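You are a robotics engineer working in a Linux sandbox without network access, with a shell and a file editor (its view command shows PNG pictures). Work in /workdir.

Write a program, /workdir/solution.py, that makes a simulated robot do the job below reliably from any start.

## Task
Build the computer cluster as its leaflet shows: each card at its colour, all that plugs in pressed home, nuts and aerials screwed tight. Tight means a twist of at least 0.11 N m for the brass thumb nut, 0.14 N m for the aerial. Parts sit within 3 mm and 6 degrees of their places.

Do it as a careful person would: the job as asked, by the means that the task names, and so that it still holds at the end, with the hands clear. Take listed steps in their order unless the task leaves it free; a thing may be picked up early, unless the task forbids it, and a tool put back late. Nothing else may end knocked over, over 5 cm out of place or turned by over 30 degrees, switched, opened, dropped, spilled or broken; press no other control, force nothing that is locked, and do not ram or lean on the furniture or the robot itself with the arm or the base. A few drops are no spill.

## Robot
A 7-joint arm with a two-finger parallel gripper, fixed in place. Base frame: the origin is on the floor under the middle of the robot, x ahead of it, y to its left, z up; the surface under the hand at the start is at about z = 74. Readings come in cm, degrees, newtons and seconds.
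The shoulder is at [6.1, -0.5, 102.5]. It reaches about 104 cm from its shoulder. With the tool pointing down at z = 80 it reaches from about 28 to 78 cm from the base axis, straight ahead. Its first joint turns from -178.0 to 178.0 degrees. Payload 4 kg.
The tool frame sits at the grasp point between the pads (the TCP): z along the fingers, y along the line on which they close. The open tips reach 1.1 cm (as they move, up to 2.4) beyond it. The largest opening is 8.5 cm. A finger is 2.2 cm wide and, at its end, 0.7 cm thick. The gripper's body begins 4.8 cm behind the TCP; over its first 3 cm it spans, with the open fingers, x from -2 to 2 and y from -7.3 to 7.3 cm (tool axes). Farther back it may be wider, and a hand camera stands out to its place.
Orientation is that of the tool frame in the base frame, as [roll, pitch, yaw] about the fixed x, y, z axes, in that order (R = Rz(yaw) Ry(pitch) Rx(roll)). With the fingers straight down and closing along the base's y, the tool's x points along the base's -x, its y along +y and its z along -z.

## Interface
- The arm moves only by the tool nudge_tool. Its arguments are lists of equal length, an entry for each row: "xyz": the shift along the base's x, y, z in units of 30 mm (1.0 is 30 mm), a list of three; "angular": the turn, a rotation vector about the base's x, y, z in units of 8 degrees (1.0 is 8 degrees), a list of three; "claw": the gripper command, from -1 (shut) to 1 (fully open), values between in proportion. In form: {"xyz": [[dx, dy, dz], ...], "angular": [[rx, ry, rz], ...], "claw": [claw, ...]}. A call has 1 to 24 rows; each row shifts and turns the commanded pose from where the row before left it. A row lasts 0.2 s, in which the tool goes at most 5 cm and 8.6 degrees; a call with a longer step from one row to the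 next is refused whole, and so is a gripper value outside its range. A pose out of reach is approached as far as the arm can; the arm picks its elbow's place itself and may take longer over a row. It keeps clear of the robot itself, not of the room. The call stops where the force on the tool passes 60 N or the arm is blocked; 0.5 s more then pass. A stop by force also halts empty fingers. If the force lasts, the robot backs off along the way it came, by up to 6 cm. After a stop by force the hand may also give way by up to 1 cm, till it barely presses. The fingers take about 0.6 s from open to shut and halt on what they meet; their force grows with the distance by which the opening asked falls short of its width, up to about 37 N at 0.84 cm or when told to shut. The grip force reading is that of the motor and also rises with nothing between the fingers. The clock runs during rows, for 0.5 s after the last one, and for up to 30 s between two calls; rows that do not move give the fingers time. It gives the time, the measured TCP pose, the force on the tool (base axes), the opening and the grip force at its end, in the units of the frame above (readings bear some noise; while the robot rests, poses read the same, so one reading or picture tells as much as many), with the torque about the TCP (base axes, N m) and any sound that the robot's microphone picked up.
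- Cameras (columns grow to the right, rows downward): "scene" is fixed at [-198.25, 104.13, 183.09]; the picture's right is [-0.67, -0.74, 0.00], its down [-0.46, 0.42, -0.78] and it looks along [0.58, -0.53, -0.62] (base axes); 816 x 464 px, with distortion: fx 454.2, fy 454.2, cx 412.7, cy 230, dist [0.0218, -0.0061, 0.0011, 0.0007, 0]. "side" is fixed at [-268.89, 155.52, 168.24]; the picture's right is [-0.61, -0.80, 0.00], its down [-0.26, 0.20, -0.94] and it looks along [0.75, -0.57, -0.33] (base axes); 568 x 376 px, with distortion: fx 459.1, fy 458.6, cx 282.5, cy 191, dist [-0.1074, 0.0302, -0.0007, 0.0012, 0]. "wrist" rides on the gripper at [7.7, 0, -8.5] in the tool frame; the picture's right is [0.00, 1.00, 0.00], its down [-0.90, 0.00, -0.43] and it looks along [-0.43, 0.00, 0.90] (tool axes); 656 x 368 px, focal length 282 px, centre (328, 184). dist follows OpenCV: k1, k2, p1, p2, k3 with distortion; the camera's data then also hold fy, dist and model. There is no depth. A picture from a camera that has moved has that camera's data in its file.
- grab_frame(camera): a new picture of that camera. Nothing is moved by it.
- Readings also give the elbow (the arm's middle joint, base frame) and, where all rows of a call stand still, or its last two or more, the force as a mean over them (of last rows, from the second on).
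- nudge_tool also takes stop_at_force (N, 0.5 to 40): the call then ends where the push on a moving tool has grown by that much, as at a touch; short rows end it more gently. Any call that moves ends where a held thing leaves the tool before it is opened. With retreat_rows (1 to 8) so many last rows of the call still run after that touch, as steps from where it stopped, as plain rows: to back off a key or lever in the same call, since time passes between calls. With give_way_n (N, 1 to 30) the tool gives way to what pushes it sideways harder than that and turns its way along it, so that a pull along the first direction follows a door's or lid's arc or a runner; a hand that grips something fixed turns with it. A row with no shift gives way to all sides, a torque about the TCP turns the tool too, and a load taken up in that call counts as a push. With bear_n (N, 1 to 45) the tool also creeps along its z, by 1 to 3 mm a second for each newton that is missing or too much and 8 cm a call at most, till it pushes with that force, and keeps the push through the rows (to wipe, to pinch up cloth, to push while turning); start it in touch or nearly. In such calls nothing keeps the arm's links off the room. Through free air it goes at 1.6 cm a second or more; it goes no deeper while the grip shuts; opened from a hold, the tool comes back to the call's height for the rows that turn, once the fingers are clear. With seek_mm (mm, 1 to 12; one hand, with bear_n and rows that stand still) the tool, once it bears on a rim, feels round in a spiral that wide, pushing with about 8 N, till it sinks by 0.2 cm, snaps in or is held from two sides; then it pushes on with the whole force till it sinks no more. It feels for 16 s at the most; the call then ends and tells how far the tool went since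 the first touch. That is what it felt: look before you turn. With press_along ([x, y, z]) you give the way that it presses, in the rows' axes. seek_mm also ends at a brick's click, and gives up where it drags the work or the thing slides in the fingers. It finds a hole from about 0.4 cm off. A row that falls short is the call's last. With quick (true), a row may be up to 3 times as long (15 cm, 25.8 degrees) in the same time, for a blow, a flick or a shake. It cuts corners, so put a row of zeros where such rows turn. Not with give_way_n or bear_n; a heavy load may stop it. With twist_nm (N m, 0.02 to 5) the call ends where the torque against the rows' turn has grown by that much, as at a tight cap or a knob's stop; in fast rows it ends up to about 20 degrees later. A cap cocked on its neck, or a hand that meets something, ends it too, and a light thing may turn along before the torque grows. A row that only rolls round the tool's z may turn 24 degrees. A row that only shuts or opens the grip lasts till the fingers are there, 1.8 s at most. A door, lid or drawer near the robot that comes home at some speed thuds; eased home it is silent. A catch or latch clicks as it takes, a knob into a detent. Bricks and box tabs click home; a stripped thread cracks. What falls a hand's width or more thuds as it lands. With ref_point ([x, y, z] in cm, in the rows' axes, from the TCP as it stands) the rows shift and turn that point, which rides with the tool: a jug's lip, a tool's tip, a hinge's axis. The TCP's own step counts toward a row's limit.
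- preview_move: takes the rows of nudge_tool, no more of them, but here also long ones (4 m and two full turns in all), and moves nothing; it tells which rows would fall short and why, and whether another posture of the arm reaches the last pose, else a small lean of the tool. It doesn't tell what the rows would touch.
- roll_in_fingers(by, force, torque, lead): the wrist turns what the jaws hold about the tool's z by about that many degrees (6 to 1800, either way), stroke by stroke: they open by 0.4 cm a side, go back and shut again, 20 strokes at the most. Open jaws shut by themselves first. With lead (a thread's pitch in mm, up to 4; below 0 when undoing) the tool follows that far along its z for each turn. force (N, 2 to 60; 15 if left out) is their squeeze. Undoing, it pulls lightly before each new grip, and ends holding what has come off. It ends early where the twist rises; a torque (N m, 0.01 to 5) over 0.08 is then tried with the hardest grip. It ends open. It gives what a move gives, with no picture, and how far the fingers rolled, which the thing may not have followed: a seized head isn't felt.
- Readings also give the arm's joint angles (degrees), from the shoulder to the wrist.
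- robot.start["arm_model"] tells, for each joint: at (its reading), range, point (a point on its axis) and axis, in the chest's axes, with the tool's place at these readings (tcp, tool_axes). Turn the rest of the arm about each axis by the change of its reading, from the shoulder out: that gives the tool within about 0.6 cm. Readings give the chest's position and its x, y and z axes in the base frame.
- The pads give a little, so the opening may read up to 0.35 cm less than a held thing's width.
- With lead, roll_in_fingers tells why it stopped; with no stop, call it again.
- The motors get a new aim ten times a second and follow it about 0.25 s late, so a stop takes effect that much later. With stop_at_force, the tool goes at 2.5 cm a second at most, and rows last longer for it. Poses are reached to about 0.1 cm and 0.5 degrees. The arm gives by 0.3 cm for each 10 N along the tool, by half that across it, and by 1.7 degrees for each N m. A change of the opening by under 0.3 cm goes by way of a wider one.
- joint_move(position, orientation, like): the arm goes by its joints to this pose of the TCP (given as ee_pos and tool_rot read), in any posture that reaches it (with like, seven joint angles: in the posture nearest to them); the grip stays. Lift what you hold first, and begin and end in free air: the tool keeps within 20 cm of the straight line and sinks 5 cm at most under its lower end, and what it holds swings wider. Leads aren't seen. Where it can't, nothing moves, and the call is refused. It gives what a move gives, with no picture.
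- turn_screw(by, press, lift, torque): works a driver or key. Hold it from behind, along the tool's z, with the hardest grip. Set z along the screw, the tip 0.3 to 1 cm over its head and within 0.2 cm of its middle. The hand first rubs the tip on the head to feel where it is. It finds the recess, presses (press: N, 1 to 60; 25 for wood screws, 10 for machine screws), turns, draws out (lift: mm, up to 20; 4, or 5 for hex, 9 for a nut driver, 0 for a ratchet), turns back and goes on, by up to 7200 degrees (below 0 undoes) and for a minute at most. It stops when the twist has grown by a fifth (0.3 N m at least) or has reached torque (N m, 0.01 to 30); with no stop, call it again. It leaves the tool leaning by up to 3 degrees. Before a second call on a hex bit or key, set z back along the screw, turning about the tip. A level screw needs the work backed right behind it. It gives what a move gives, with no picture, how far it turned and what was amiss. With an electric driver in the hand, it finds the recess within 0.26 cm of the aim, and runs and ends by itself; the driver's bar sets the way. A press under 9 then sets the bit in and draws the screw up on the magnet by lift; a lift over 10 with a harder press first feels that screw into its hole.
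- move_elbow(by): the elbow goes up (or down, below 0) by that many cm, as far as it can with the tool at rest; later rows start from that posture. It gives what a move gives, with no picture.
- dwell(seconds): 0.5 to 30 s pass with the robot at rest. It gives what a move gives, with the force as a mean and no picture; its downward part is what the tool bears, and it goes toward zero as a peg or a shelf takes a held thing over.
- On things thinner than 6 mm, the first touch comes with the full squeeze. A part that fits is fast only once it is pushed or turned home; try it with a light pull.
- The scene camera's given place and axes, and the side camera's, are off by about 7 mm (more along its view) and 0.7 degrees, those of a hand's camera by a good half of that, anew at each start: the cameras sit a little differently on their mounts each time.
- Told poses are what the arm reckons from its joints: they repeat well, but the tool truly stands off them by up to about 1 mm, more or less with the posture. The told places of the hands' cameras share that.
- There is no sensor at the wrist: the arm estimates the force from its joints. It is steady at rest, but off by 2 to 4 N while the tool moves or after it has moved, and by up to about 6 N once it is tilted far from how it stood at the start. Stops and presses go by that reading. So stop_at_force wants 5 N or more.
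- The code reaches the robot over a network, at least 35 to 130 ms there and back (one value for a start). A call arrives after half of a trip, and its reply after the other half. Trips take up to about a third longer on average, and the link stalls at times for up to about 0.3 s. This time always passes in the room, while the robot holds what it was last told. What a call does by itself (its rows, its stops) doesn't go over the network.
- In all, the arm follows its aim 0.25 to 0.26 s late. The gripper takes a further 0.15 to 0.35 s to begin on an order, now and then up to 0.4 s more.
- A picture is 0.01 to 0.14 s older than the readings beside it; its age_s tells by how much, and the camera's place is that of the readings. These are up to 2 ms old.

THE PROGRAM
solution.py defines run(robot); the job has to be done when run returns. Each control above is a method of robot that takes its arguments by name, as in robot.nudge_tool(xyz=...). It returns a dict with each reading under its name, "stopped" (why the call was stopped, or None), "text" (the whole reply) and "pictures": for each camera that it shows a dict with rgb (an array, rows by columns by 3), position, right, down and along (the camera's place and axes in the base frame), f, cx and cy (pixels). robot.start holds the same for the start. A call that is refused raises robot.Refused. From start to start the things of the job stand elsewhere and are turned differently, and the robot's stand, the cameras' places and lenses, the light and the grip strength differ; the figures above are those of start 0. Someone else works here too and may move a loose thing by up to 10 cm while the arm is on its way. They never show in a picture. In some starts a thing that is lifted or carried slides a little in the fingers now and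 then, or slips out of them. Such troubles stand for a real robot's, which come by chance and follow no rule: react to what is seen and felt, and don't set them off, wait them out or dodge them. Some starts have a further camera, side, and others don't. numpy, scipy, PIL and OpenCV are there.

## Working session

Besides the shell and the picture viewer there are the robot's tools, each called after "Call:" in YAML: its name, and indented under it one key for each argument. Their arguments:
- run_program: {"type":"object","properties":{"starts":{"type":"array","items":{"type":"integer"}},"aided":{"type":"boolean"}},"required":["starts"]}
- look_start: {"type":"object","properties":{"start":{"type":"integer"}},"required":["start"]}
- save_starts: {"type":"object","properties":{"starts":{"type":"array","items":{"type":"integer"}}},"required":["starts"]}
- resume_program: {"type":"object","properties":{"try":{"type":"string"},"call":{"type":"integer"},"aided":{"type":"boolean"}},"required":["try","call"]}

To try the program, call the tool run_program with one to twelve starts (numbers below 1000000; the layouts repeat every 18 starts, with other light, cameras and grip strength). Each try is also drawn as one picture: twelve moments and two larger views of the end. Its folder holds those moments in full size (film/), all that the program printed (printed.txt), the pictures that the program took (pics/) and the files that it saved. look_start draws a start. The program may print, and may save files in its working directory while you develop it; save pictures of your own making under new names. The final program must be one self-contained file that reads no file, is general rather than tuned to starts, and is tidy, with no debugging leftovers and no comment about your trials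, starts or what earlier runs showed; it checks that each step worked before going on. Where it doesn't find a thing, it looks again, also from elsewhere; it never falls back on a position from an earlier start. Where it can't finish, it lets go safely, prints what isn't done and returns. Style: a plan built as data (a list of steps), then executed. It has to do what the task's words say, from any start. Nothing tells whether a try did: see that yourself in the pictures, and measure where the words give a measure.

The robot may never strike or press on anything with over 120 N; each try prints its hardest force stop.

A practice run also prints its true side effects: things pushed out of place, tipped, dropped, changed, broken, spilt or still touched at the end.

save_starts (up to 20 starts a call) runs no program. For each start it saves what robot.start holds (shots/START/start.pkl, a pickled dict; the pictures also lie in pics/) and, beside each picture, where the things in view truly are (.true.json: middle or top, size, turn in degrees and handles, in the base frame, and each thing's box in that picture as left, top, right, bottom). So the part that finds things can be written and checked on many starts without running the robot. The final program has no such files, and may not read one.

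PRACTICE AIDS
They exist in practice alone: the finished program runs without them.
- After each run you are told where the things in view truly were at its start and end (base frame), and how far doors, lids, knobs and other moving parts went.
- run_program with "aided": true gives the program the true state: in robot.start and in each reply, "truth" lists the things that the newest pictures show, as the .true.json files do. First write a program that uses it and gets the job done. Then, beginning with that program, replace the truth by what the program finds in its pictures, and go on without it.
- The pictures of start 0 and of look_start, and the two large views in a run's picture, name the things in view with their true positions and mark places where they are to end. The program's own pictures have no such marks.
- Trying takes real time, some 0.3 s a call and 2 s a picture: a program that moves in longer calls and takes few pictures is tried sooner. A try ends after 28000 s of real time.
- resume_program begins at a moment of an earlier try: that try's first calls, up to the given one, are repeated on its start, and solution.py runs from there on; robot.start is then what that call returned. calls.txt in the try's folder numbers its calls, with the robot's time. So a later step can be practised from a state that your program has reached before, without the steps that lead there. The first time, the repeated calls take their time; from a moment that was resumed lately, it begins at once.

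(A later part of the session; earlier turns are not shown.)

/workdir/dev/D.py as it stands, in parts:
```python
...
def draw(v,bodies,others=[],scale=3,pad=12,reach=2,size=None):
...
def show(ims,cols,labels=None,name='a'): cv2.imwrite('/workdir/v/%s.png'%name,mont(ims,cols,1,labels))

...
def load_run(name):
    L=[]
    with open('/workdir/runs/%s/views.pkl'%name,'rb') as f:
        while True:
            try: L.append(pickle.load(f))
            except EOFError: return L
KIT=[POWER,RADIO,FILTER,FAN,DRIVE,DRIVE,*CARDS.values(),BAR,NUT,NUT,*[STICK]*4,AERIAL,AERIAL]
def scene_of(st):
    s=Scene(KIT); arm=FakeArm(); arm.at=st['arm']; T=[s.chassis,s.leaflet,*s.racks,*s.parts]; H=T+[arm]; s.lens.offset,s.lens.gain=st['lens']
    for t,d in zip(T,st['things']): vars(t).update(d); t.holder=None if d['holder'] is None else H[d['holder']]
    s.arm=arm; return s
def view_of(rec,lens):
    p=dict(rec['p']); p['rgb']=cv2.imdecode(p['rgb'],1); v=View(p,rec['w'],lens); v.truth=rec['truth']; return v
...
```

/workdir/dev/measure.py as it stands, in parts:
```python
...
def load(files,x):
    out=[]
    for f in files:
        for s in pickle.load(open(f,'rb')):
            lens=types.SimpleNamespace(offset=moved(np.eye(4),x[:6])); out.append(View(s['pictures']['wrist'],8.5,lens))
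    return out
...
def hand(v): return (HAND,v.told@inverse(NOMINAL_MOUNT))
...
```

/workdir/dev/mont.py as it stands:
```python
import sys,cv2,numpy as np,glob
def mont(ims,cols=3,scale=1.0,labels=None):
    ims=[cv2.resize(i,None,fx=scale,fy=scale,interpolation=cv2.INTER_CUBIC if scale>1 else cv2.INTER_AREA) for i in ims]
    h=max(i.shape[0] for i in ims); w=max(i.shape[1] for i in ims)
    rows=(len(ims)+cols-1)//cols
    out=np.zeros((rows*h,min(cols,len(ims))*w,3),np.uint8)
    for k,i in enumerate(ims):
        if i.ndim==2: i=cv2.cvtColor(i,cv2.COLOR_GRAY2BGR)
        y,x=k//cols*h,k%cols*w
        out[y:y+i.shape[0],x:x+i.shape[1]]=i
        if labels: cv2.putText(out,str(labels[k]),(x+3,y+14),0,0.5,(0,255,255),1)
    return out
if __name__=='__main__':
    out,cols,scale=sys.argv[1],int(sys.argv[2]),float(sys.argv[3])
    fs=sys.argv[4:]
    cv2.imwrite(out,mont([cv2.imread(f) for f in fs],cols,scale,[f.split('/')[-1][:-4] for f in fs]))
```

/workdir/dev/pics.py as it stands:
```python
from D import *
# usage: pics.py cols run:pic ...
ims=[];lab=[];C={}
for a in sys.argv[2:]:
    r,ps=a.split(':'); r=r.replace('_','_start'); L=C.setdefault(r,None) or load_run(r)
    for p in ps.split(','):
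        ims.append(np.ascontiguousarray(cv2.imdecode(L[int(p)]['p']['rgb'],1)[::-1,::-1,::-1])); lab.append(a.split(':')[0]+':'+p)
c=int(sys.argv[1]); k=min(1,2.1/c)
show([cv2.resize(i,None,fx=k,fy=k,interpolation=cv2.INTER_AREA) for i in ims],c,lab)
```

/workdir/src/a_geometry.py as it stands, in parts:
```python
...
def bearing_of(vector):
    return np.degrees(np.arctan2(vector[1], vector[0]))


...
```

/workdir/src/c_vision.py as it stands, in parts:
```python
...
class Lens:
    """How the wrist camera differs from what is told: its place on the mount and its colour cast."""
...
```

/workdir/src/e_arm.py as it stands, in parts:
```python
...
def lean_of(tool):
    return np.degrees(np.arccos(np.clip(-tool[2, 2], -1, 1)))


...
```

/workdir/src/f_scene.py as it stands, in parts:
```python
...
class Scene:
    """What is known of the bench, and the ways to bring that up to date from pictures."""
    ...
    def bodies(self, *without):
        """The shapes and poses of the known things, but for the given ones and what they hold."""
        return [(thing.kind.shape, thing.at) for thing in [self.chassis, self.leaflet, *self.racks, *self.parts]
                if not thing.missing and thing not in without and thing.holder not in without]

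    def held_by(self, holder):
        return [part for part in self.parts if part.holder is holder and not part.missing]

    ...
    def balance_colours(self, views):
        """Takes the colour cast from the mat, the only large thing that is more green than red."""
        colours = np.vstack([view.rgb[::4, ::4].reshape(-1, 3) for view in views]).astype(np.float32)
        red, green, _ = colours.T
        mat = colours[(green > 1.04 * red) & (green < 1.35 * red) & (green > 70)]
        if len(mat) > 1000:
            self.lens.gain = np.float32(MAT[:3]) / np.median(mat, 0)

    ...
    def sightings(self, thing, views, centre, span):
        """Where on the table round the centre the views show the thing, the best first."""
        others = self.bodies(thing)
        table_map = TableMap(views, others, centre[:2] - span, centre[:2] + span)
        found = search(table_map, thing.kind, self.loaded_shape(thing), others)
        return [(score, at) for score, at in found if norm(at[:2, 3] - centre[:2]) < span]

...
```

```bash
cd /workdir && for s in 18 23 25; do echo "######## $s"; grep -E "STEP|SETBACK|SKIPPED|unwind|  ! .*(thud|left the tool|blocked|pop)" runs/015_start$s/log.txt | cut -c1-170 | sed 's/real.*//' ; done; cat runs/015_start24/log.txt | cut -c1-300
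```

```text
######## 18
  51 p13 c30 === STEP 0 power module 
  51 p13 c30 === STEP 0 power module 
 129 p19 c53 === STEP 1 radio module 
 161 p22 c66   ! nudge_tool thud stopped in row 21: the held thing left the tool; the commanded pose is now the measured one [43.99, 34.73, 91.1] [-1.3, -1.4, 0.6] 0.00
 161 p22 c66 SETBACK radio module stopped in row 21: the held thing left the tool; the commanded pose is now the measured one
 218 p31 c95 === STEP 2 dust filter 
 258 p35 c119 === STEP 3 fan 
 309 p41 c149 === STEP 4 drive 
 338 p45 c168 === STEP 5 drive 
 366 p49 c186 === STEP 6 red card 
 425 p54 c206 SETBACK red card it did not go in
 431 p55 c211   ! nudge_tool None stopped in row 3: the held thing left the tool; the commanded pose is now the measured one [39.44, 49.82, 91.59] [-0.3, -1.1, -0.5] 0.00
 431 p55 c211 SETBACK red card stopped in row 3: the held thing left the tool; the commanded pose is now the measured one
 510 p76 c255 SETBACK red card the red card was not found
 510 p76 c255 SKIPPED the red card could not be put in
 510 p76 c255 === STEP 7 yellow card 
 534 p79 c269 SETBACK yellow card the hand fell short of its pose
 543 p81 c278 SETBACK yellow card the hand fell short of its pose
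 570 p83 c289 SETBACK yellow card it did not go in
 571 p83 c290 SKIPPED the yellow card could not be put in
 588 p85 c299 === STEP 8 green card 
 620 p89 c317 === STEP 9 blue card 
 660 p93 c335 === STEP 10 locking bar 
 708 p99 c362 === STEP 11 thumb nut 
 713 p101 c366 SETBACK thumb nut no grip was found for it
 748 p103 c370 SETBACK thumb nut no grip was found for it
 783 p105 c374 SETBACK thumb nut no grip was found for it
 783 p105 c374 SKIPPED the thumb nut could not be put in
 783 p105 c374 === STEP 12 thumb nut 
 819 p107 c378 SETBACK thumb nut no grip was found for it
 854 p109 c382 SETBACK thumb nut no grip was found for it
 889 p111 c386 SETBACK thumb nut no grip was found for it
 889 p111 c386 SKIPPED the thumb nut could not be put in
 889 p111 c386 === STEP 13 boot stick 
 967 p117 c410 SETBACK boot stick it is not in its place
1049 p140 c458 unwind 17.96 24.43 [70.4, 18.3, -54.5, 113.7, 19.0, 74.1, -15.2]
1050 p140 c459 SETBACK boot stick it found no way there; nothing moved
1051 p140 c460 unwind 23.15 61.30 [68.0, 17.6, -57.4, 112.2, 18.6, 76.6, -14.8]
1052 p140 c461 SETBACK boot stick it found no way there; nothing moved
1052 p140 c461 SKIPPED the boot stick could not be put in
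1052 p140 c461 === STEP 14 boot stick 
1053 p140 c462 unwind 23.16 61.30 [68.0, 17.6, -57.4, 112.2, 18.6, 76.6, -14.8]
1054 p140 c463 SETBACK boot stick it found no way there; nothing moved
1055 p140 c464 unwind 23.16 61.30 [68.0, 17.6, -57.4, 112.2, 18.6, 76.6, -14.8]
1056 p140 c465 SETBACK boot stick it found no way there; nothing moved
1057 p140 c466 unwind 23.19 61.30 [67.9, 17.5, -57.5, 112.1, 18.5, 76.8, -14.7]
1058 p140 c467 SETBACK boot stick it found no way there; nothing moved
1058 p140 c467 SKIPPED the boot stick could not be put in
1058 p140 c467 === STEP 15 boot stick 
1059 p140 c468 unwind 23.19 61.30 [67.9, 17.5, -57.5, 112.1, 18.5, 76.8, -14.7]
1060 p140 c469 SETBACK boot stick it found no way there; nothing moved
1061 p140 c470 unwind 23.19 61.30 [67.9, 17.5, -57.5, 112.1, 18.5, 76.8, -14.7]
1061 p140 c471 SETBACK boot stick it found no way there; nothing moved
1063 p140 c472 unwind 23.19 61.30 [67.9, 17.5, -57.5, 112.1, 18.5, 76.8, -14.7]
1063 p140 c473 SETBACK boot stick it found no way there; nothing moved
1063 p140 c473 SKIPPED the boot stick could not be put in
1063 p140 c473 === STEP 16 boot stick 
1064 p140 c474 unwind 23.19 61.30 [67.9, 17.5, -57.5, 112.1, 18.5, 76.8, -14.7]
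1065 p140 c475 SETBACK boot stick it found no way there; nothing moved
1066 p140 c476 unwind 23.19 61.30 [67.9, 17.5, -57.5, 112.1, 18.5, 76.8, -14.7]
1067 p140 c477 SETBACK boot stick it found no way there; nothing moved
1068 p140 c478 unwind 23.19 61.30 [67.9, 17.5, -57.5, 112.1, 18.5, 76.8, -14.7]
1069 p140 c479 SETBACK boot stick it found no way there; nothing moved
1069 p140 c479 SKIPPED the boot stick could not be put in
1069 p140 c479 === STEP 17 aerial 
1101 p148 c498 SETBACK aerial it was not where it had been seen
1101 p148 c498 SETBACK aerial no grip was found for it
1135 p150 c502 SETBACK aerial no grip was found for it
1135 p150 c502 SKIPPED the aerial could not be put in
1135 p150 c502 === STEP 18 aerial 
1171 p152 c506 SETBACK aerial no grip was found for it
1205 p154 c510 SETBACK aerial no grip was found for it
1240 p156 c514 SETBACK aerial no grip was found for it
1240 p156 c514 SKIPPED the aerial could not be put in
######## 23
  56 p13 c31 === STEP 0 power module 
  56 p13 c31 === STEP 0 power module 
 110 p18 c47 SETBACK power module the fingers did not close on it as they should
 144 p21 c63   ! nudge_tool thud None [46.05, 10.36, 77.32] [-1.5, 0.9, -0.8] 7.00
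 221 p44 c114 SETBACK power module the power module was not found
 287 p65 c157 SETBACK power module the power module was not found
 287 p65 c157 SKIPPED the power module could not be put in
 287 p65 c157 === STEP 1 radio module 
 343 p71 c181 === STEP 2 dust filter 
 393 p75 c207 === STEP 3 fan 
 436 p80 c228   ! nudge_tool thud None [46.05, 7.98, 88.01] [0.8, -1.5, -0.8] 3.77
 515 p103 c276 unwind 16.24 16.42 [74.8, 12.9, -35.2, 118.5, 10.7, 68.9, -6.8]
 516 p103 c277 SETBACK fan it found no way there; nothing moved
 517 p103 c278 unwind 16.49 16.49 [74.5, 12.3, -35.3, 117.7, 10.3, 70.1, -6.2]
 518 p103 c279 SETBACK fan it found no way there; nothing moved
 519 p103 c280 unwind 16.56 16.49 [74.4, 12.1, -35.4, 117.6, 10.2, 70.4, -6.0]
 520 p103 c281 SETBACK fan it found no way there; nothing moved
 520 p103 c281 SKIPPED the fan could not be put in
 520 p103 c281 === STEP 4 drive 
 559 p107 c301 === STEP 5 drive 
 587 p111 c319 === STEP 6 red card 
 623 p115 c338 === STEP 7 yellow card 
 663 p119 c355 === STEP 8 green card 
 698 p123 c373 === STEP 9 blue card 
 735 p127 c390 === STEP 10 locking bar 
 777 p133 c416 === STEP 11 thumb nut 
 816 p141 c442 SETBACK thumb nut it is not in its place
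 881 p164 c489 SETBACK thumb nut the thumb nut was not found
 949 p185 c533 SETBACK thumb nut the thumb nut was not found
 949 p185 c533 SKIPPED the thumb nut could not be put in
 949 p185 c533 === STEP 12 thumb nut 
 989 p193 c559 SETBACK thumb nut it is not in its place
1056 p216 c605 SETBACK thumb nut the thumb nut was not found
1126 p237 c649 SETBACK thumb nut the thumb nut was not found
1126 p237 c649 SKIPPED the thumb nut could not be put in
1126 p237 c649 === STEP 13 boot stick 
1157 p241 c667 === STEP 14 boot stick 
1187 p245 c685 === STEP 15 boot stick 
1216 p249 c702 === STEP 16 boot stick 
1248 p253 c720 === STEP 17 aerial 
1284 p259 c743 SETBACK aerial it is not in its place
1290 p261 c748 SETBACK aerial no grip was found for it
1326 p263 c752 SETBACK aerial no grip was found for it
1326 p263 c752 SKIPPED the aerial could not be put in
1326 p263 c752 === STEP 18 aerial 
1363 p265 c756 SETBACK aerial no grip was found for it
1400 p267 c760 SETBACK aerial no grip was found for it
1437 p269 c764 SETBACK aerial no grip was found for it
1437 p269 c764 SKIPPED the aerial could not be put in
######## 25
  48 p13 c30 === STEP 0 power module 
  48 p13 c30 === STEP 0 power module 
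 110 p19 c54 === STEP 1 radio module 
 160 p25 c80 === STEP 2 dust filter 
 198 p29 c104 === STEP 3 fan 
 246 p35 c134 === STEP 4 drive 
 277 p39 c155 === STEP 5 drive 
 303 p43 c174 === STEP 6 red card 
 348 p49 c199 === STEP 7 yellow card 
 390 p53 c223 === STEP 8 green card 
 423 p57 c244 === STEP 9 blue card 
 463 p60 c260 SETBACK blue card it did not go in
 489 p62 c269 SETBACK blue card it did not go in
 505 p65 c282 === STEP 10 locking bar 
 549 p71 c308 === STEP 11 thumb nut 
 567 p74 c319   ! nudge_tool thud None [35.1, 33.87, 88.19] [-1.5, -0.6, -2.4] 2.09
 568 p74 c320   ! nudge_tool None stopped in row 4: the held thing left the tool; the commanded pose is now the measured one [35.61, 36.29, 88.58] [-1.1, -1.4, -0.7] 0.00
 568 p74 c320 SETBACK thumb nut stopped in row 4: the held thing left the tool; the commanded pose is now the measured one
 601 p82 c343 SETBACK thumb nut the fingers did not close on it as they should
 601 p82 c343 SETBACK thumb nut no grip was found for it
 601 p82 c343 SKIPPED the thumb nut could not be put in
 601 p82 c343 === STEP 12 thumb nut 
 635 p84 c347 SETBACK thumb nut no grip was found for it
 669 p86 c351 SETBACK thumb nut no grip was found for it
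 702 p88 c355 SETBACK thumb nut no grip was found for it
 702 p88 c355 SKIPPED the thumb nut could not be put in
 702 p88 c355 === STEP 13 boot stick 
 762 p92 c372 === STEP 14 boot stick 
 810 p98 c395 SETBACK boot stick it is not in its place
 886 p122 c445 unwind 2.58 3.36 [82.6, 24.1, -42.4, 121.7, 18.3, 55.6, -19.9]
 887 p122 c446 SETBACK boot stick it found no way there; nothing moved
 888 p122 c447 unwind 9.04 3.12 [68.8, 19.9, -59.4, 113.6, 15.5, 71.6, -18.8]
 889 p122 c448 SETBACK boot stick it found no way there; nothing moved
 889 p122 c448 SKIPPED the boot stick could not be put in
 889 p122 c448 === STEP 15 boot stick 
 890 p122 c449 unwind 9.79 3.12 [68.0, 19.0, -59.8, 112.8, 14.7, 72.9, -17.9]
 892 p122 c450 SETBACK boot stick it found no way there; nothing moved
 896 p122 c452 unwind 10.27 2.76 [64.0, 21.2, -66.6, 112.2, 17.1, 74.6, -21.0]
 896 p122 c453 SETBACK boot stick it found no way there; nothing moved
 898 p122 c455 unwind 10.26 2.76 [64.0, 21.2, -66.6, 112.2, 17.1, 74.6, -21.0]
 899 p122 c456 SETBACK boot stick it found no way there; nothing moved
 899 p122 c456 SKIPPED the boot stick could not be put in
 899 p122 c456 === STEP 16 boot stick 
 901 p122 c458 unwind 10.26 2.76 [64.0, 21.2, -66.6, 112.2, 17.1, 74.6, -21.0]
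 901 p122 c459 SETBACK boot stick it found no way there; nothing moved
 903 p122 c461 unwind 10.26 2.76 [64.0, 21.2, -66.6, 112.2, 17.1, 74.6, -21.0]
 904 p122 c462 SETBACK boot stick it found no way there; nothing moved
 906 p122 c464 unwind 10.26 2.76 [64.0, 21.2, -66.6, 112.2, 17.1, 74.6, -21.0]
 906 p122 c465 SETBACK boot stick it found no way there; nothing moved
 906 p122 c465 SKIPPED the boot stick could not be put in
 906 p122 c465 === STEP 17 aerial 
1068 p128 c502 === STEP 18 aerial 
   7 p0 c5 unwind 8.34 9.50 [175.3, -40.5, 92.6, 91.2, 57.6, 85.5, 95.4]
  84 p22 c52   ! nudge_tool None stopped in row 10: the arm was blocked (hand on something outside); the commanded pose is now the measured one [69.33, -19.22, 99.01] [-3.2, 6.6, 4.1] 8.47
  85 p22 c53 end real 99
```

```bash
cd /workdir/dev && cat > u7.py <<'E'
from D import *
L=load_run('015_start21')
for p in (58,59,60,61):
    print([t for t in L[p]['truth'] if 'green' in t['name']])
E
python u7.py; head -20 ../runs/015_start24/calls.txt | cut -c1-250
```

```text
[{'name': 'green computer card', 'centre': [31.6, 66.7, 78.6], 'size': [1.7, 6.4, 8.3], 'yaw': -45.0, 'tilt': 3, 'foot_top_z': [74.4, 82.8]}]
[{'name': 'green computer card', 'centre': [42.6, 46.4, 91.3], 'size': [1.7, 6.4, 8.3], 'yaw': -45.0, 'tilt': 2, 'foot_top_z': [87.1, 95.5]}]
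[{'name': 'green computer card', 'centre': [42.7, 46.3, 85.5], 'size': [1.7, 6.4, 8.3], 'yaw': -45.0, 'tilt': 2, 'foot_top_z': [81.3, 89.7]}]
[{'name': 'green computer card', 'centre': [42.6, 46.8, 79.2], 'size': [1.7, 6.4, 8.3], 'yaw': -45.0, 'tilt': 5, 'foot_top_z': [75.0, 83.5]}]
1 1.4 s move_elbow
2 4.0 s nudge_tool
3 4.1 s grab_frame
4 5.4 s move_elbow
5 7.3 s nudge_tool
6 8.1 s nudge_tool
7 13.9 s joint_move
8 14.7 s nudge_tool
9 14.7 s grab_frame
10 17.1 s nudge_tool
11 17.1 s grab_frame
12 20.2 s nudge_tool
13 20.2 s grab_frame
14 23.4 s nudge_tool
15 23.5 s grab_frame
16 26.1 s nudge_tool
17 26.2 s grab_frame
18 29.8 s nudge_tool
19 29.9 s grab_frame
20 32.2 s nudge_tool
```

```bash
cd /workdir/dev && cat > u7.py <<'E'
from D import *
for r,ps in (('015_start18',range(130,142)),('015_start23',range(100,105)),('015_start25',range(120,124)),('015_start24',range(0,23))):
    L=load_run(r)
    for p in ps:
        v=view_of(L[p],Lens()); t=v.hand[1]
        print(r,p,t[:3,3],'lean %.0f bearing %.0f'%(lean_of(t),bearing_of(t[:3,0])))
for n in range(18):
    s=pickle.load(open('/workdir/shots/%d/start.pkl'%n,'rb')); print(n,s['ee_pos'],s['tool_rot'],s['joint angles'],s['chest position'])
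print(s['arm_model'])
E
python u7.py; ls ../runs/015_start18/film
```

```text
015_start18 130 [ 35.44   32.623 102.187] lean 0 bearing 48
015_start18 131 [ 13.475  43.415 102.148] lean 0 bearing 80
015_start18 132 [ 49.147  26.778 104.491] lean 18 bearing 174
015_start18 133 [ 30.158  44.625 104.315] lean 18 bearing -156
015_start18 134 [  4.348  50.82  104.254] lean 18 bearing -126
015_start18 135 [21.755 65.672 98.062] lean 10 bearing 159
015_start18 136 [49.901 51.246 98.068] lean 11 bearing 133
015_start18 137 [68.704 24.752 98.081] lean 11 bearing 105
015_start18 138 [ 44.491  21.274 102.192] lean 0 bearing 29
015_start18 139 [ 26.564  38.971 102.099] lean 0 bearing 62
015_start18 140 [  2.87   43.914 102.145] lean 0 bearing 94
015_start18 141 [57.106 21.88  87.48 ] lean 0 bearing -15
015_start23 100 [69.02  24.605 98.073] lean 11 bearing 104
015_start23 101 [ 44.68   21.311 102.222] lean 0 bearing 29
015_start23 102 [ 26.678  38.972 102.117] lean 0 bearing 62
015_start23 103 [  2.957  43.959 102.144] lean 0 bearing 94
015_start23 104 [76.242 23.335 86.787] lean 10 bearing -135
015_start25 120 [ 48.446  11.659 102.157] lean 0 bearing 15
015_start25 121 [ 35.637  32.899 102.17 ] lean 0 bearing 48
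015_start25 122 [ 13.746  43.493 102.153] lean 0 bearing 80
015_start25 123 [67.07  19.299 87.431] lean 0 bearing -0
015_start24 0 [ 54.513  15.479 104.356] lean 18 bearing 160
015_start24 1 [ 40.341  37.453 104.393] lean 18 bearing -170
015_start24 2 [ 17.021  49.554 104.238] lean 18 bearing -140
015_start24 3 [37.517 59.719 98.13 ] lean 10 bearing 145
015_start24 4 [61.053 39.183 98.128] lean 10 bearing 119
015_start24 5 [73.049  8.675 98.102] lean 11 bearing 91
015_start24 6 [ 48.748  11.378 102.214] lean 0 bearing 15
015_start24 7 [ 35.546  32.784 102.186] lean 0 bearing 48
015_start24 8 [ 13.711  43.398 102.144] lean 0 bearing 80
015_start24 9 [ 40.367  37.449 104.395] lean 18 bearing -170
015_start24 10 [ 16.976  49.69  104.264] lean 18 bearing -140
015_start24 11 [ -9.294  48.425 104.395] lean 18 bearing -110
015_start24 12 [ 3.34  67.459 98.137] lean 10 bearing 176
015_start24 13 [34.273 61.43  98.176] lean 10 bearing 148
015_start24 14 [59.783 40.882 98.128] lean 11 bearing 121
015_start24 15 [ 37.201  31.177 102.205] lean 0 bearing 45
015_start24 16 [ 15.196  43.116 102.225] lean 1 bearing 78
015_start24 17 [ -9.022  41.367 102.18 ] lean 0 bearing 110
015_start24 18 [ 55.857 -10.857 104.339] lean 18 bearing 130
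015_start24 19 [ 54.455  15.163 104.32 ] lean 18 bearing 160
015_start24 20 [ 40.287  37.66  104.324] lean 18 bearing -170
015_start24 21 [63.179 36.105 98.139] lean 10 bearing 116
015_start24 22 [73.354  6.312 98.049] lean 11 bearing 89
0 [34.29, 15.43, 113.12] [180.0, 0.0, -179.9] [14.7, 1.5, -14.1, 89.4, 0.4, 89.2, 151.3] [0.0, 0.01, 102.47]
1 [42.36, 17.83, 109.25] [180.0, 0.0, -180.0] [-3.5, 16.7, -40.4, 82.3, 10.8, 84.9, 143.3] [-0.02, 0.01, 102.48]
2 [32.23, 28.51, 111.97] [-180.0, 0.0, -180.0] [46.9, 10.0, -0.3, 81.8, 0.1, 88.2, 132.8] [-0.0, 0.01, 102.49]
3 [1.27, 42.04, 110.08] [180.0, 0.0, 180.0] [96.3, 15.0, 0.1, 78.8, 0.0, 86.2, 83.8] [0.02, 0.01, 102.48]
4 [45.67, 5.32, 103.91] [180.0, 0.0, 180.0] [-36.1, 24.9, -64.0, 90.9, 22.8, 78.5, 149.6] [0.01, 0.02, 102.49]
5 [39.44, 14.16, 108.6] [-180.0, 0.0, -180.0] [-9.1, 9.9, -38.1, 90.4, 6.2, 81.8, 150.5] [0.0, -0.01, 102.49]
6 [17.26, 38.77, 113.42] [-179.9, 0.0, 179.9] [75.5, 12.3, 2.6, 76.3, -0.5, 91.5, 106.8] [-0.0, 0.0, 102.48]
7 [37.4, 3.97, 112.6] [-179.9, 0.0, 180.0] [108.2, -21.7, 74.6, 93.1, 21.0, 92.9, 146.3] [-0.02, 0.02, 102.48]
8 [18.75, 41.89, 108.42] [-179.9, 0.0, -180.0] [73.3, 17.4, 0.6, 78.6, -0.2, 84.1, 107.3] [0.01, 0.01, 102.48]
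9 [0.46, 45.96, 103.58] [-179.9, 0.0, -180.0] [93.2, 22.1, -5.2, 80.8, 2.0, 77.3, 81.5] [-0.0, 0.01, 102.48]
10 [27.05, 26.12, 111.89] [179.9, 0.0, -180.0] [50.3, 2.9, -0.6, 90.1, 0.0, 86.9, 129.1] [0.01, -0.03, 102.48]
11 [12.71, 40.54, 108.29] [180.0, 0.0, -180.0] [77.5, 13.8, -3.9, 83.8, 1.0, 82.4, 98.6] [0.02, 0.01, 102.49]
12 [2.76, 45.9, 102.89] [-180.0, 0.0, 179.9] [93.0, 21.8, -1.2, 82.4, 0.5, 75.8, 85.6] [-0.02, -0.0, 102.49]
13 [45.02, 9.37, 111.81] [180.0, 0.0, -180.0] [-31.7, 25.3, -71.8, 78.2, 24.0, 93.1, 143.1] [0.01, 0.01, 102.48]
14 [42.16, 18.31, 111.68] [180.0, -0.1, -180.0] [-1.3, 16.2, -38.8, 78.1, 10.0, 89.2, 143.5] [-0.02, 0.01, 102.48]
15 [7.55, 41.9, 104.03] [-180.0, 0.0, 180.0] [87.5, 15.9, -0.3, 88.8, 0.1, 75.3, 92.3] [0.0, -0.01, 102.47]
16 [43.66, 14.42, 110.49] [179.9, -0.1, 179.9] [-19.1, 20.8, -58.5, 80.2, 17.5, 88.6, 141.8] [-0.01, -0.0, 102.48]
17 [18.62, 42.06, 105.46] [-180.0, 0.0, -180.0] [72.8, 18.1, -0.4, 83.1, 0.1, 78.8, 106.8] [0.01, -0.0, 102.47]
{'at': [72.82, 18.07, -0.37, 83.07, 0.1, 78.82, 106.78], 'range': [[-175.0, 175.0], [-126.0, 126.0], [-175.0, 175.0], [2.0, 145.0], [-175.0, 175.0], [-117.0, 117.0], [-175.0, 175.0]], 'point': [[6.0, 0.0, -12.84], [6.51, -0.16, 0.0], [9.05, 5.89, 20.0], [10.37, 12.31, 40.0], [15.67, 32.07, 35.97], [18.65, 42.02, 33.93], [18.63, 42.04, 17.18]], 'axis': [[0.0, 0.0, 1.0], [-0.9554, 0.2953, 0.0], [-0.0916, -0.2964, -0.9507], [-0.9572, 0.2894, 0.002], [-0.2836, -0.9393, 0.1933], [-0.9573, 0.2891, 0.0004], [0.0002, -0.0007, 1.0]], 'slides': [False, False, False, False, False, False, False], 'tcp': [18.63, 42.05, 2.98], 'tool_axes': [[-1.0, 0.0005, 0.0002], [0.0005, 1.0, 0.0007], [-0.0002, 0.0007, -1.0]]}
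00_0s.png
01_43s.png
02_95s.png
03_154s.png
04_216s.png
05_270s.png
06_376s.png
07_476s.png
08_668s.png
09_988s.png
10_1098s.png
11_1272s.png
```

View /workdir/runs/015_start18/film.png

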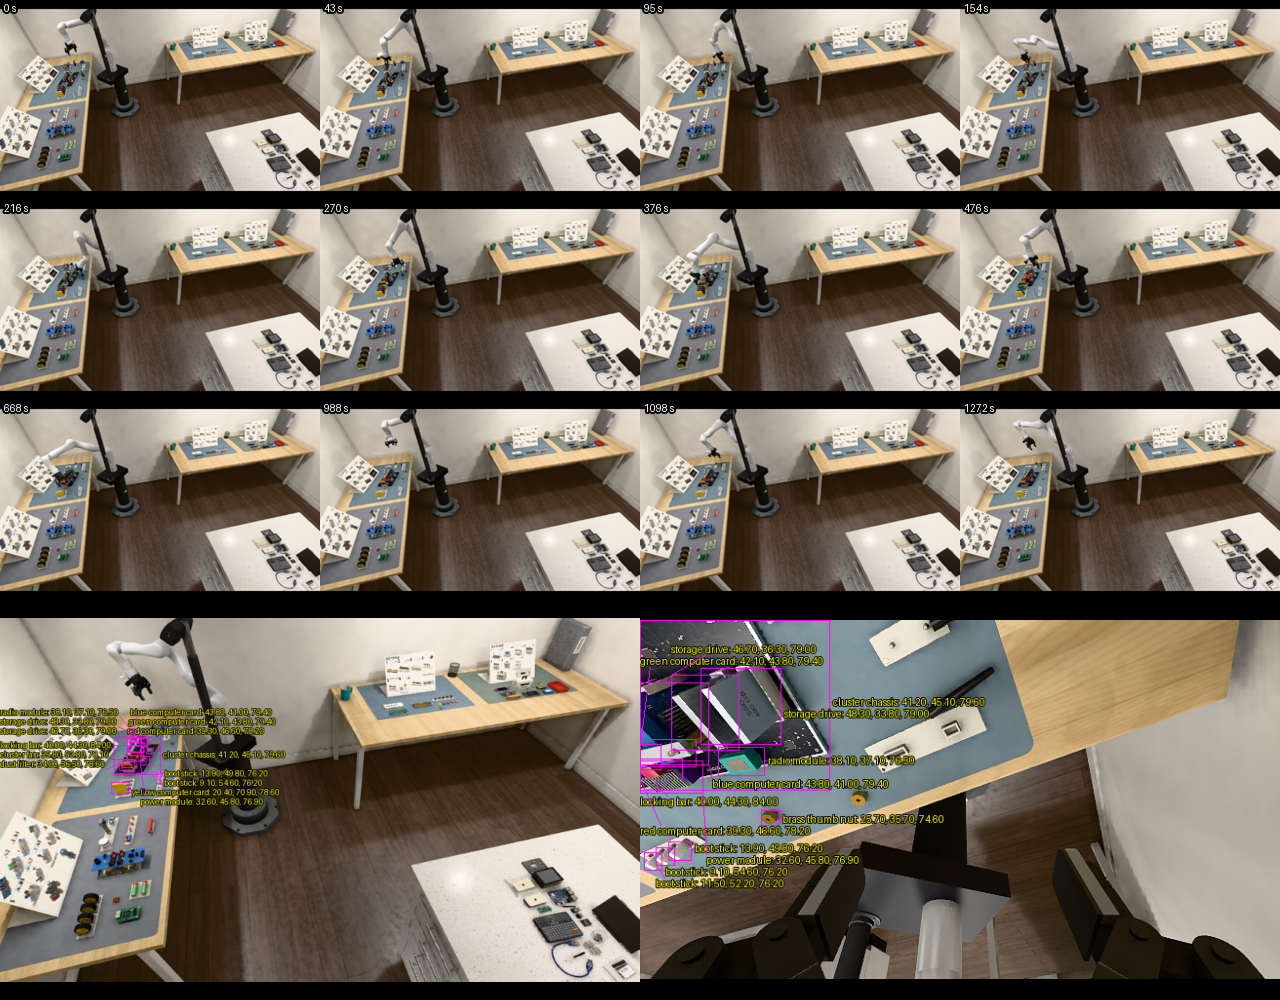

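```bash
cd /workdir/dev && rm -f ../v/a.png && python pics.py 3 015_24:0,1,2,4,7,8,18,21,22 && cat > u7.py <<'E'
from D import *
L=load_run('015_start24'); s=Scene(KIT); V_=[view_of(r,s.lens) for r in L[:9]]
s.balance_colours(V_); print(s.lens.gain)
for sc,at in s.sightings(s.chassis,V_,np.array([6,0,102.]),90): print(round(sc,2),at[:3,3],bearing_of(at[:3,0]))
print([t for t in L[1]['truth'] if 'chassis' in t['name']])
E
python u7.py
```

```text
[1.053 1.014 0.948]
0.22 [43.826 33.267 74.066] -24.93093978342073
0.17 [43.715 33.096 74.022] 154.6130603063248
0.09 [53.477 28.473 74.004] -25.393176906513222
0.09 [53.548 28.466 74.003] 154.8452692059407
0.07 [ 2.018 17.78  74.   ] -131.61752988507521
0.06 [ 2.263 17.703 74.   ] 47.75077681048625
0.04 [12.296 15.725 74.   ] 77.83651760768683
0.04 [12.799 15.64  74.   ] -101.28046779742478
0.02 [-2.642  7.869 74.   ] -178.8768085417147
0.02 [-2.692  7.9   74.   ] 0.9982165096050556
[{'name': 'cluster chassis', 'centre': [43.4, 33.7, 79.6], 'size': [30.4, 18.4, 11.2], 'yaw': -25.0, 'tilt': 0, 'foot_top_z': [74.0, 85.2]}]
```

View /workdir/v/a.png

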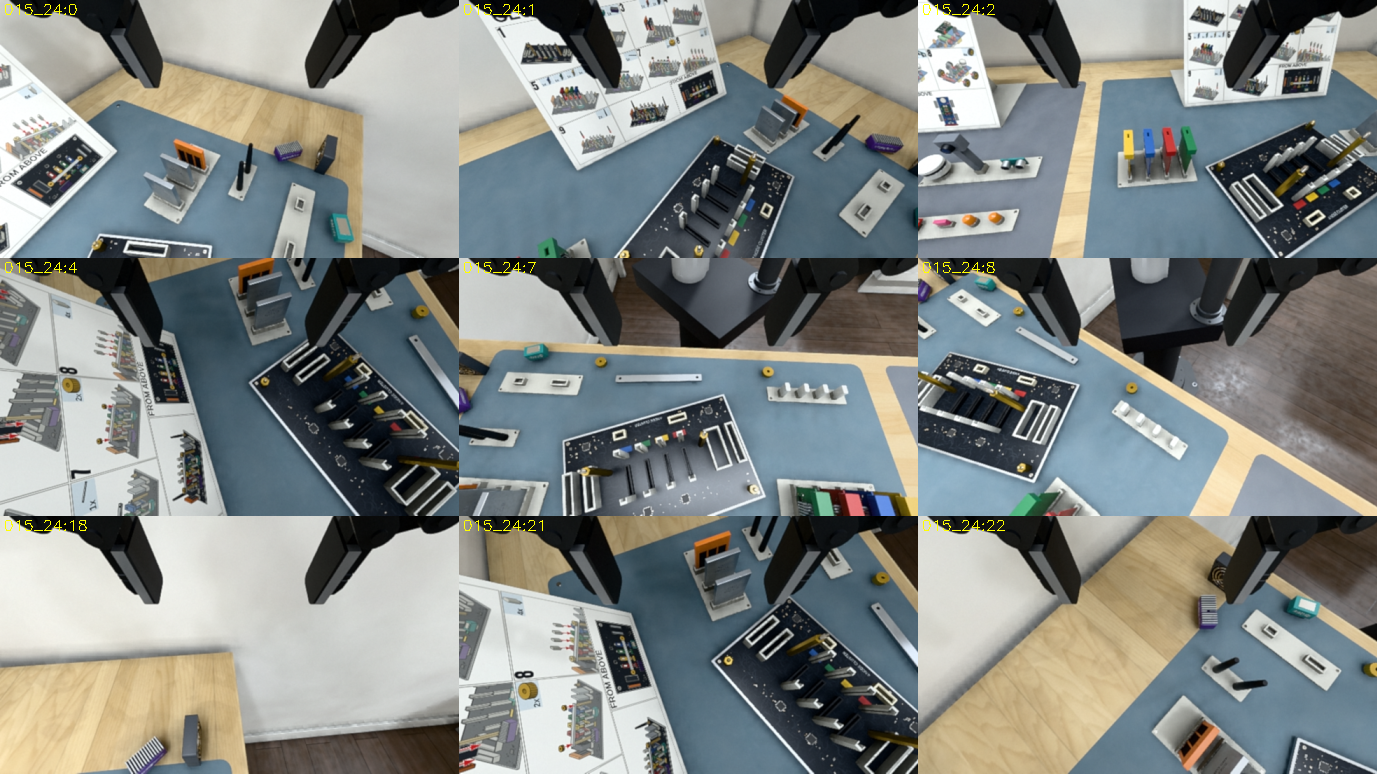

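```bash
cd /workdir && awk '/=== STEP 6 /,/=== STEP 8 /' runs/015_start18/log.txt | grep -v "follow chassis\|pocket" | cut -c1-200 | head -50;  awk '/=== STEP 10 /,/=== STEP 12 /' runs/015_start18/log.txt | grep -v "follow chassis\|pocket" | cut -c1-200
```

```text
 366 p49 c186 === STEP 6 red card real 468 cpu 51 mem 250
 375 p51 c190 inspect red card 0.45 at [25.57 65.83 78.18] [-0.  0.  1.] d [-0.  0.  0.] [ 0. -0.  0.] ERR [ 0.07  0.13 -0.42] yaw-0 tilt0/3 [0.44 0.43 0.45 0.42]
 375 p51 c190 plan red card cost 1.85 w1.6 grip [0.   0.98 7.35] lean0 roll-28 open2.4 c0.59 | lean0 roll-24 open3.4 c0.04 True
 389 p52 c193 follow red card 0.51 d [-0.18 -0.24  0.  ] [-0.   0.  -0.2] ERR [-0.1  -0.11 -0.42] yaw-0 tilt0/3
 394 p52 c196 gripped red card 1.60 1.64
 400 p53 c200 held red card 0.49 d [ 0.11  0.   -0.21] [-0.   0.1 -0.8] ERR [-0.07  0.02 -0.15] yaw0 tilt1/2 0.43
 403 p54 c202 held red card 0.45 d [ 0.04 -0.04 -0.21] [-0.1 -0.1 -0.6] ERR [-0.08 -0.   -0.16] yaw1 tilt0/2 0.38
 406 p54 c204 before red card [0.03 0.06 5.  ] ERR [-0.08 -0.14 -0.43] yaw0 tilt0/2
 424 p54 c205 seek red card [0.2  0.1  3.91]  None [0.09, -0.08, -0.07] F [0.3, 0.1, 7.8] w 1.60 j7 -15.70 ERR [-0.23 -0.04 -0.32] yaw-0 tilt1/2
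 425 p54 c206 SETBACK red card it did not go in
 428 p55 c210 held red card 0.52 d [ 0.3   0.   -0.25] [-0.2  1.5 -0.2] ERR [-0.03  0.13 -0.19] yaw0 tilt2/1 0.48
 431 p55 c211   ! nudge_tool None stopped in row 3: the held thing left the tool; the commanded pose is now the measured one [39.44, 49.82, 91.59] [-0.3, -1.1, -0.5] 0.00
 431 p55 c211 SETBACK red card stopped in row 3: the held thing left the tool; the commanded pose is now the measured one
 510 p76 c255 SETBACK red card the red card was not found
 510 p76 c255 SKIPPED the red card could not be put in
 510 p76 c255 === STEP 7 yellow card real 708 cpu 72 mem 250
 510 p76 c255 plan yellow card cost 1.26 w1.6 grip [0.   0.07 7.05] lean7 roll-35 open2.4 c0.50 | lean7 roll-23 open3.4 c0.13 True
 516 p77 c257 follow blue card 0.48 d [-0.03  0.04 -0.  ] [-0.1 -0.1 -0.1] ERR [ 0.    0.01 -0.03] yaw-0 tilt0/3
 516 p77 c257 follow yellow card 0.50 d [ 0.07  0.02 -0.  ] [ 0.  -1.8 -0.3] ERR [ 0.02  0.02 -0.03] yaw-0 tilt0/3
 522 p77 c260 gripped yellow card 1.60 1.64
 527 p78 c264 held yellow card 0.49 d [-0.23 -0.    0.18] [-0.  -0.8 -0.2] ERR [-0.12 -0.09 -0.25] yaw0 tilt0/2 0.44
 531 p79 c266 held yellow card 0.51 d [-0.11 -0.02  0.18] [-0.   0.1 -0.6] ERR [-0.03 -0.02 -0.17] yaw1 tilt0/2 0.45
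 534 p79 c269 SETBACK yellow card the hand fell short of its pose
 537 p80 c273 held yellow card 0.52 d [-0.53 -0.02  0.07] [-0.1 -3.3 -0.5] ERR [-0.05  0.03 -0.24] yaw0 tilt3/3 0.37
 540 p81 c275 held yellow card 0.55 d [-0.41 -0.02 -0.04] [-0.2 -2.7 -0.7] ERR [ 0.02  0.1  -0.1 ] yaw1 tilt3/3 0.41
 543 p81 c278 SETBACK yellow card the hand fell short of its pose
 546 p82 c282 held yellow card 0.52 d [-0.56 -0.02  0.03] [-0.1 -3.3 -0.2] ERR [-0.1   0.07 -0.18] yaw0 tilt3/3 0.35
 549 p83 c284 held yellow card 0.52 d [-0.08 -0.01  0.03] [ 0.1 -0.6 -0.7] ERR [-0.18  0.01 -0.2 ] yaw1 tilt0/1 0.51
 553 p83 c287 before yellow card [-0.02  0.08  5.32] ERR [-0.14  0.01 -0.21] yaw0 tilt0/0
 569 p83 c288 seek yellow card [-0.2   1.39  3.01] it sank and bears again, or is held from t None [-0.56, 0.64, -2.38] F [-1.5, -0.8, 2.8] w 1.60 j7 -33.50 ERR [ 0.12  0.22 -0.24] yaw0 tilt5/3
 570 p83 c289 SETBACK yellow card it did not go in
 571 p83 c290 SKIPPED the yellow card could not be put in
 576 p84 c293 held yellow card 0.49 d [-0.34  0.07 -0.06] [-1.2 -2.7  0.1] ERR [-0.22 -0.04 -0.19] yaw-0 tilt1/2 0.38
 576 p84 c293 follow card rack 0.52 d [-0.23  0.25  0.  ] [0.  0.  0.3] 
 581 p85 c295 held yellow card 0.49 d [-0.31  0.01 -0.01] [-0.4 -2.5  0.2] ERR [-0.19 -0.02 -0.23] yaw0 tilt3/2 0.46
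 581 p85 c295 follow card rack 0.46 d [0.03 0.   0.  ] [-0.  0.  0.] 
 583 p85 c296 before yellow card [-0.07  0.01  2.04] ERR [-0.1   0.06 -0.18] yaw0 tilt0/2
 585 p85 c297 seek yellow card [ 0.06  0.04 -0.09]  None None F [1.0, -1.2, 2.1] w 1.60 j7 -41.20 ERR [-0.1   0.09 -0.11] yaw0 tilt0/1
 588 p85 c299 === STEP 8 green card real 869 cpu 76 mem 250
 660 p93 c335 === STEP 10 locking bar real 1003 cpu 81 mem 250
 667 p95 c339 inspect locking bar 0.67 at [11.75 61.26 74.39] [ 0. -0.  1.] d [ 0.01 -0.01 -0.  ] [0. 0. 0.] ERR [-0.15  0.16 -0.01] yaw-0 tilt0/0 [0.67 0.6  0.67 0.6 ]
 667 p95 c339 plan locking bar cost 2.06 w1.5 grip [ 0.   -0.    0.09] lean0 roll70 open3.3 c0.07 | lean0 roll70 open3.3 c0.82 True
 674 p96 c341 follow locking bar 0.80 d [-0.06 -0.09 -0.  ] [ 0.   0.  -0.1] ERR [-0.21  0.07 -0.02] yaw-0 tilt0/0
 682 p96 c344 gripped locking bar 1.49 1.48
 690 p97 c349 held locking bar 0.72 d [-0.08 -0.09  0.1 ] [-0.5  0.3 -0.4] ERR [-0.09  0.11 -0.04] yaw-0 tilt1/0 0.69
 691 p98 c351 held locking bar 0.76 d [-0.03 -0.09  0.06] [-0.5  0.5 -0.4] ERR [-0.16  0.06 -0.03] yaw0 tilt1/0 0.76
 693 p98 c352 before locking bar [ 0.04 -0.01  2.09] ERR [-0.11  0.18  0.06] yaw-0 tilt0/0
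 695 p98 c353 seek locking bar [0.08 0.02 0.19]  None None F [-0.3, -0.7, 5.8] w 1.48 j7 63.60 ERR [-0.07  0.21  0.06] yaw0 tilt0/0
 700 p99 c357 confirm locking bar 0.78 d [ 0.02 -0.04  0.2 ] [ 0.1 -0.2  0.1] ERR [-0.2   0.12  0.08] yaw0 tilt0/0
 707 p99 c361   ! nudge_tool None stopped in row 13: the force on the tool changed by as much as was asked; the commanded pose now lies on the row's line, as far along as the tool got [39.9, 44.41, 86
 707 p99 c361 pressed locking bar 0.11 None [0.0, -2.3, 2.0]
 708 p99 c362 === STEP 11 thumb nut real 1070 cpu 84 mem 250
 713 p101 c366 inspect thumb nut 0.55 at [25.56 35.78 74.64] [ 0. -0.  1.] d [-0.  0. -0.] [-0.  -0.   0.1] ERR [-0.14  0.08  0.04] yaw53 tilt0/0 [0.42 0.52 0.55 0.53]
 713 p101 c366 SETBACK thumb nut no grip was found for it
 748 p103 c370 inspect thumb nut 0.49 at [25.68 35.77 74.57] [ 0.14 -0.    0.99] d [ 0.17 -0.02 -0.06] [-0.4 -8.   1.1] ERR [-0.02  0.07 -0.03] yaw53 tilt8/0 [0.41 0.49 0.41 0.46]
 748 p103 c370 SETBACK thumb nut no grip was found for it
 783 p105 c374 inspect thumb nut 0.53 at [25.66 35.75 74.57] [ 0.14 -0.    0.99] d [ 0.17 -0.01 -0.06] [-0.1 -8.  -0.2] ERR [-0.04  0.05 -0.03] yaw54 tilt8/0 [0.53 0.49 0.51 0.47]
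 783 p105 c374 SETBACK thumb nut no grip was found for it
 783 p105 c374 SKIPPED the thumb nut could not be put in
 783 p105 c374 === STEP 12 thumb nut real 1299 cpu 206 mem 250
```

```bash
cd /workdir && for s in 21 23 29; do echo "#### $s"; awk '/=== STEP 11 /,/=== STEP 13 /' runs/015_start$s/log.txt | grep -E "STEP|plan|gripped|held|before|seek|confirm|roll|SETB|  !" | cut -c1-190 | head -24; done
```

```text
#### 21
 602 p71 c312 === STEP 11 thumb nut real 931 cpu 58 mem 247
 608 p73 c316 SETBACK thumb nut no grip was found for it
 641 p75 c320 plan thumb nut cost 0.73 w2.2 grip [ 0.   -0.    0.34] lean0 roll3 open4.0 c0.00 | lean0 roll74 open4.0 c0.00 True
 652 p76 c325 gripped thumb nut 2.19 2.12
 658 p77 c329 held thumb nut 0.56 d [-0.51 -0.08  0.68] [-0.6 -8.1 -0.1]  0.24
 660 p78 c331 held thumb nut 0.63 d [ 0.08 -0.01 -0.18] [ 0.  0. -0.]  0.61
 661 p78 c332 before thumb nut [-0.   -0.03  1.32] 
 663 p78 c333 seek thumb nut [-0.01  0.   -0.15]  None None F [0.7, -1.7, 2.5] w 2.12 j7 68.00 
 667 p79 c337 confirm thumb nut 0.05 d [-0.    0.02 -0.2 ] [-0.4 -0.   0. ] 
 672 p81 c341 confirm thumb nut 0.05 d [ 0.01 -0.   -0.32] [ 0.1  0.  -0. ] 
 672 p81 c341 SETBACK thumb nut it is not in its place
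 690 p88 c356 SETBACK thumb nut no grip was found for it
 690 p88 c356 === STEP 12 thumb nut real 1192 cpu 194 mem 260
 723 p90 c360 SETBACK thumb nut no grip was found for it
 757 p92 c364 SETBACK thumb nut no grip was found for it
 791 p94 c368 SETBACK thumb nut no grip was found for it
 791 p94 c368 === STEP 13 boot stick real 1507 cpu 385 mem 260
#### 23
 777 p133 c416 === STEP 11 thumb nut real 1107 cpu 77 mem 252
 783 p135 c420 plan thumb nut cost 0.72 w2.2 grip [ 0.   -0.    0.34] lean0 roll3 open4.0 c0.00 | lean0 roll79 open4.0 c0.00 True
 793 p136 c425 gripped thumb nut 2.19 2.11
 800 p137 c429 held thumb nut 0.61 d [-0.63  0.03  0.43] [ 0.3 -7.   0. ] ERR [ 0.14 -0.28 -0.51] yaw-36 tilt7/1 0.45
 802 p138 c431 held thumb nut 0.62 d [-0.25  0.04  0.07] [ 0.3 -1.3  0. ] ERR [ 0.27 -0.37 -0.71] yaw-35 tilt1/8 0.51
 804 p138 c433 before thumb nut [-0.05  0.03  1.3 ] ERR [ 0.08 -0.16 -0.64] yaw-36 tilt0/8
 807 p138 c434 seek thumb nut [-0.04 -0.03 -0.1 ]  None None F [2.7, -1.9, 2.5] w 2.11 j7 74.20 ERR [ 0.09 -0.22 -0.54] yaw-36 tilt0/7
 811 p139 c438 confirm thumb nut 0.00 d [-0.01 -0.01 -0.18] [ 0.2 -0.1 -0. ] ERR [13.1  15.03 10.68] yaw-54 tilt0/0
 816 p141 c442 confirm thumb nut 0.04 d [ 0.    0.   -0.32] [-0.  0. -0.] 
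 816 p141 c442 SETBACK thumb nut it is not in its place
 881 p164 c489 SETBACK thumb nut the thumb nut was not found
 949 p185 c533 SETBACK thumb nut the thumb nut was not found
 949 p185 c533 === STEP 12 thumb nut real 1356 cpu 85 mem 261
 957 p187 c537 plan thumb nut cost 0.73 w2.2 grip [ 0.   -0.    0.34] lean0 roll7 open4.0 c0.00 | lean0 roll79 open4.0 c0.00 True
 969 p188 c542 gripped thumb nut 2.19 2.16
 974 p189 c546 held thumb nut 0.51 d [-0.59  0.05  0.44] [ 0.5 -5.1  0. ] ERR [ 0.13 -0.35 -0.51] yaw47 tilt5/1 0.40
 976 p190 c549 held thumb nut 0.49 d [-0.61  0.06  0.47] [ 0.4 -5.  -0. ] ERR [ 0.11 -0.36 -0.57] yaw47 tilt5/1 0.30
 978 p190 c550 before thumb nut [-0.03  0.03  1.32] ERR [ 0.12 -0.27 -0.62] yaw47 tilt0/5
 980 p190 c551 seek thumb nut [ 0.03 -0.01 -0.13]  None None F [1.7, -0.7, -0.7] w 2.16 j7 81.00 ERR [ 0.18 -0.3  -0.57] yaw47 tilt0/5
 984 p191 c555 confirm thumb nut 0.00 d [-0.01 -0.01 -0.15] [ 0.2 -0.1  0. ] ERR [-2.38 -2.16  9.2 ] yaw-64 tilt0/90
 989 p193 c559 confirm thumb nut 0.00 d [ 0.01 -0.01  0.04] [0. 0. 0.] 
 989 p193 c559 SETBACK thumb nut it is not in its place
1056 p216 c605 SETBACK thumb nut the thumb nut was not found
1126 p237 c649 SETBACK thumb nut the thumb nut was not found
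#### 29
 497 p65 c253 === STEP 11 thumb nut real 787 cpu 138 mem 255
 533 p67 c257 plan thumb nut cost 0.73 w2.2 grip [ 0.   -0.    0.34] lean0 roll1 open4.0 c0.00 | lean0 roll86 open4.0 c0.00 True
 543 p68 c262 gripped thumb nut 2.19 2.12
 549 p69 c266 held thumb nut 0.64 d [-0.46  0.    0.5 ] [-0.1 -6.2 -0. ]  0.58
 550 p70 c268 held thumb nut 0.62 d [-0.43 -0.02  0.48] [-0.2 -6.3 -0. ]  0.57
 552 p70 c269 before thumb nut [0.05 0.02 1.29] 
 554 p70 c270 seek thumb nut [0.01 0.01 0.09]  None None F [-2.2, -0.6, 5.4] w 2.08 j7 80.50 
 558 p71 c274 confirm thumb nut 0.77 d [-0.01  0.01  0.01] [-0. -0.  0.] 
 598 p71 c279 roll thumb nut [ 0.09 -0.03 -0.06]  None 480.00 F [-0.9, -1.2, -0.6] w 3.20 j7 -28.50 
 637 p71 c282 roll thumb nut [ 0.08 -0.03 -0.23]  None 480.00 F [-1.4, 1.1, -0.2] w 3.24 j7 -33.20 
 675 p71 c284 roll thumb nut [ 0.06 -0.03 -0.22]  None 480.00 F [-0.7, -1.4, 0.2] w 3.28 j7 -34.10 
 714 p71 c287 roll thumb nut [ 0.06  0.   -0.45]  None 480.00 F [0.6, 0.5, -0.6] w 3.16 j7 -34.20 
 736 p71 c289 roll thumb nut [ 0.03 -0.03 -0.54] the twist at the wrist rose to the torque asked for None 227.00 F [0.6, -0.7, 0.9] w 3.24 j7 -97.60 
 739 p71 c291 === STEP 12 thumb nut real 1230 cpu 141 mem 265
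 744 p73 c295 plan thumb nut cost 0.77 w2.2 grip [ 0.   -0.    0.34] lean0 roll-57 open4.0 c0.04 | lean0 roll74 open4.0 c0.00 True
 754 p74 c300 gripped thumb nut 2.19 2.16
 761 p75 c304 held thumb nut 0.62 d [-0.32 -0.03  0.51] [-0.  -5.5 -0. ]  0.41
 763 p76 c307 held thumb nut 0.62 d [ 0.04 -0.03 -0.04] [-0.1 -1.4 -0. ]  0.61
 764 p76 c308 before thumb nut [ 0.04 -0.01  1.29] 
 766 p76 c309 seek thumb nut [ 0.04  0.   -0.09]  None None F [-1.5, -0.1, 2.1] w 2.16 j7 69.50 
 769 p77 c313 confirm thumb nut 0.03 d [0.   0.   0.01] [-0.1  0.   0. ] 
 775 p79 c317 confirm thumb nut 0.04 d [-0.   -0.01 -0.17] [ 0.1 -0.   0. ] 
 775 p79 c317 SETBACK thumb nut it is not in its place
 848 p102 c365 SETBACK thumb nut the thumb nut was not found
```

```bash
cd /workdir/dev && cat > ov.py <<'E'
from D import *
# usage: ov.py cols run:pic[:partindex] ...   overlay of the held part (or given part) as the program believed it
ims=[];lab=[];C={}
cols=int(sys.argv[1])
for a in sys.argv[2:]:
    f=a.split(':'); r=f[0].replace('_','_start')
    if r not in C: C[r]=load_run(r)
    for p in f[1].split(','):
        rec=C[r][int(p)]; s=scene_of(rec['state']); v=view_of(rec,s.lens)
        part=s.parts[int(f[2])] if len(f)>2 else s.held_by(s.arm)[0]
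        ims.append(draw(v,[(part.kind.shape,part.at)],s.bodies(part),pad=28,size=(1300//cols,520))); lab.append(f[0]+':'+p)
show(ims,cols,lab)
E
rm -f ../v/a.png; python ov.py 4 015_21:59,60 015_18:54 015_25:52
```

```text
(no output)
```

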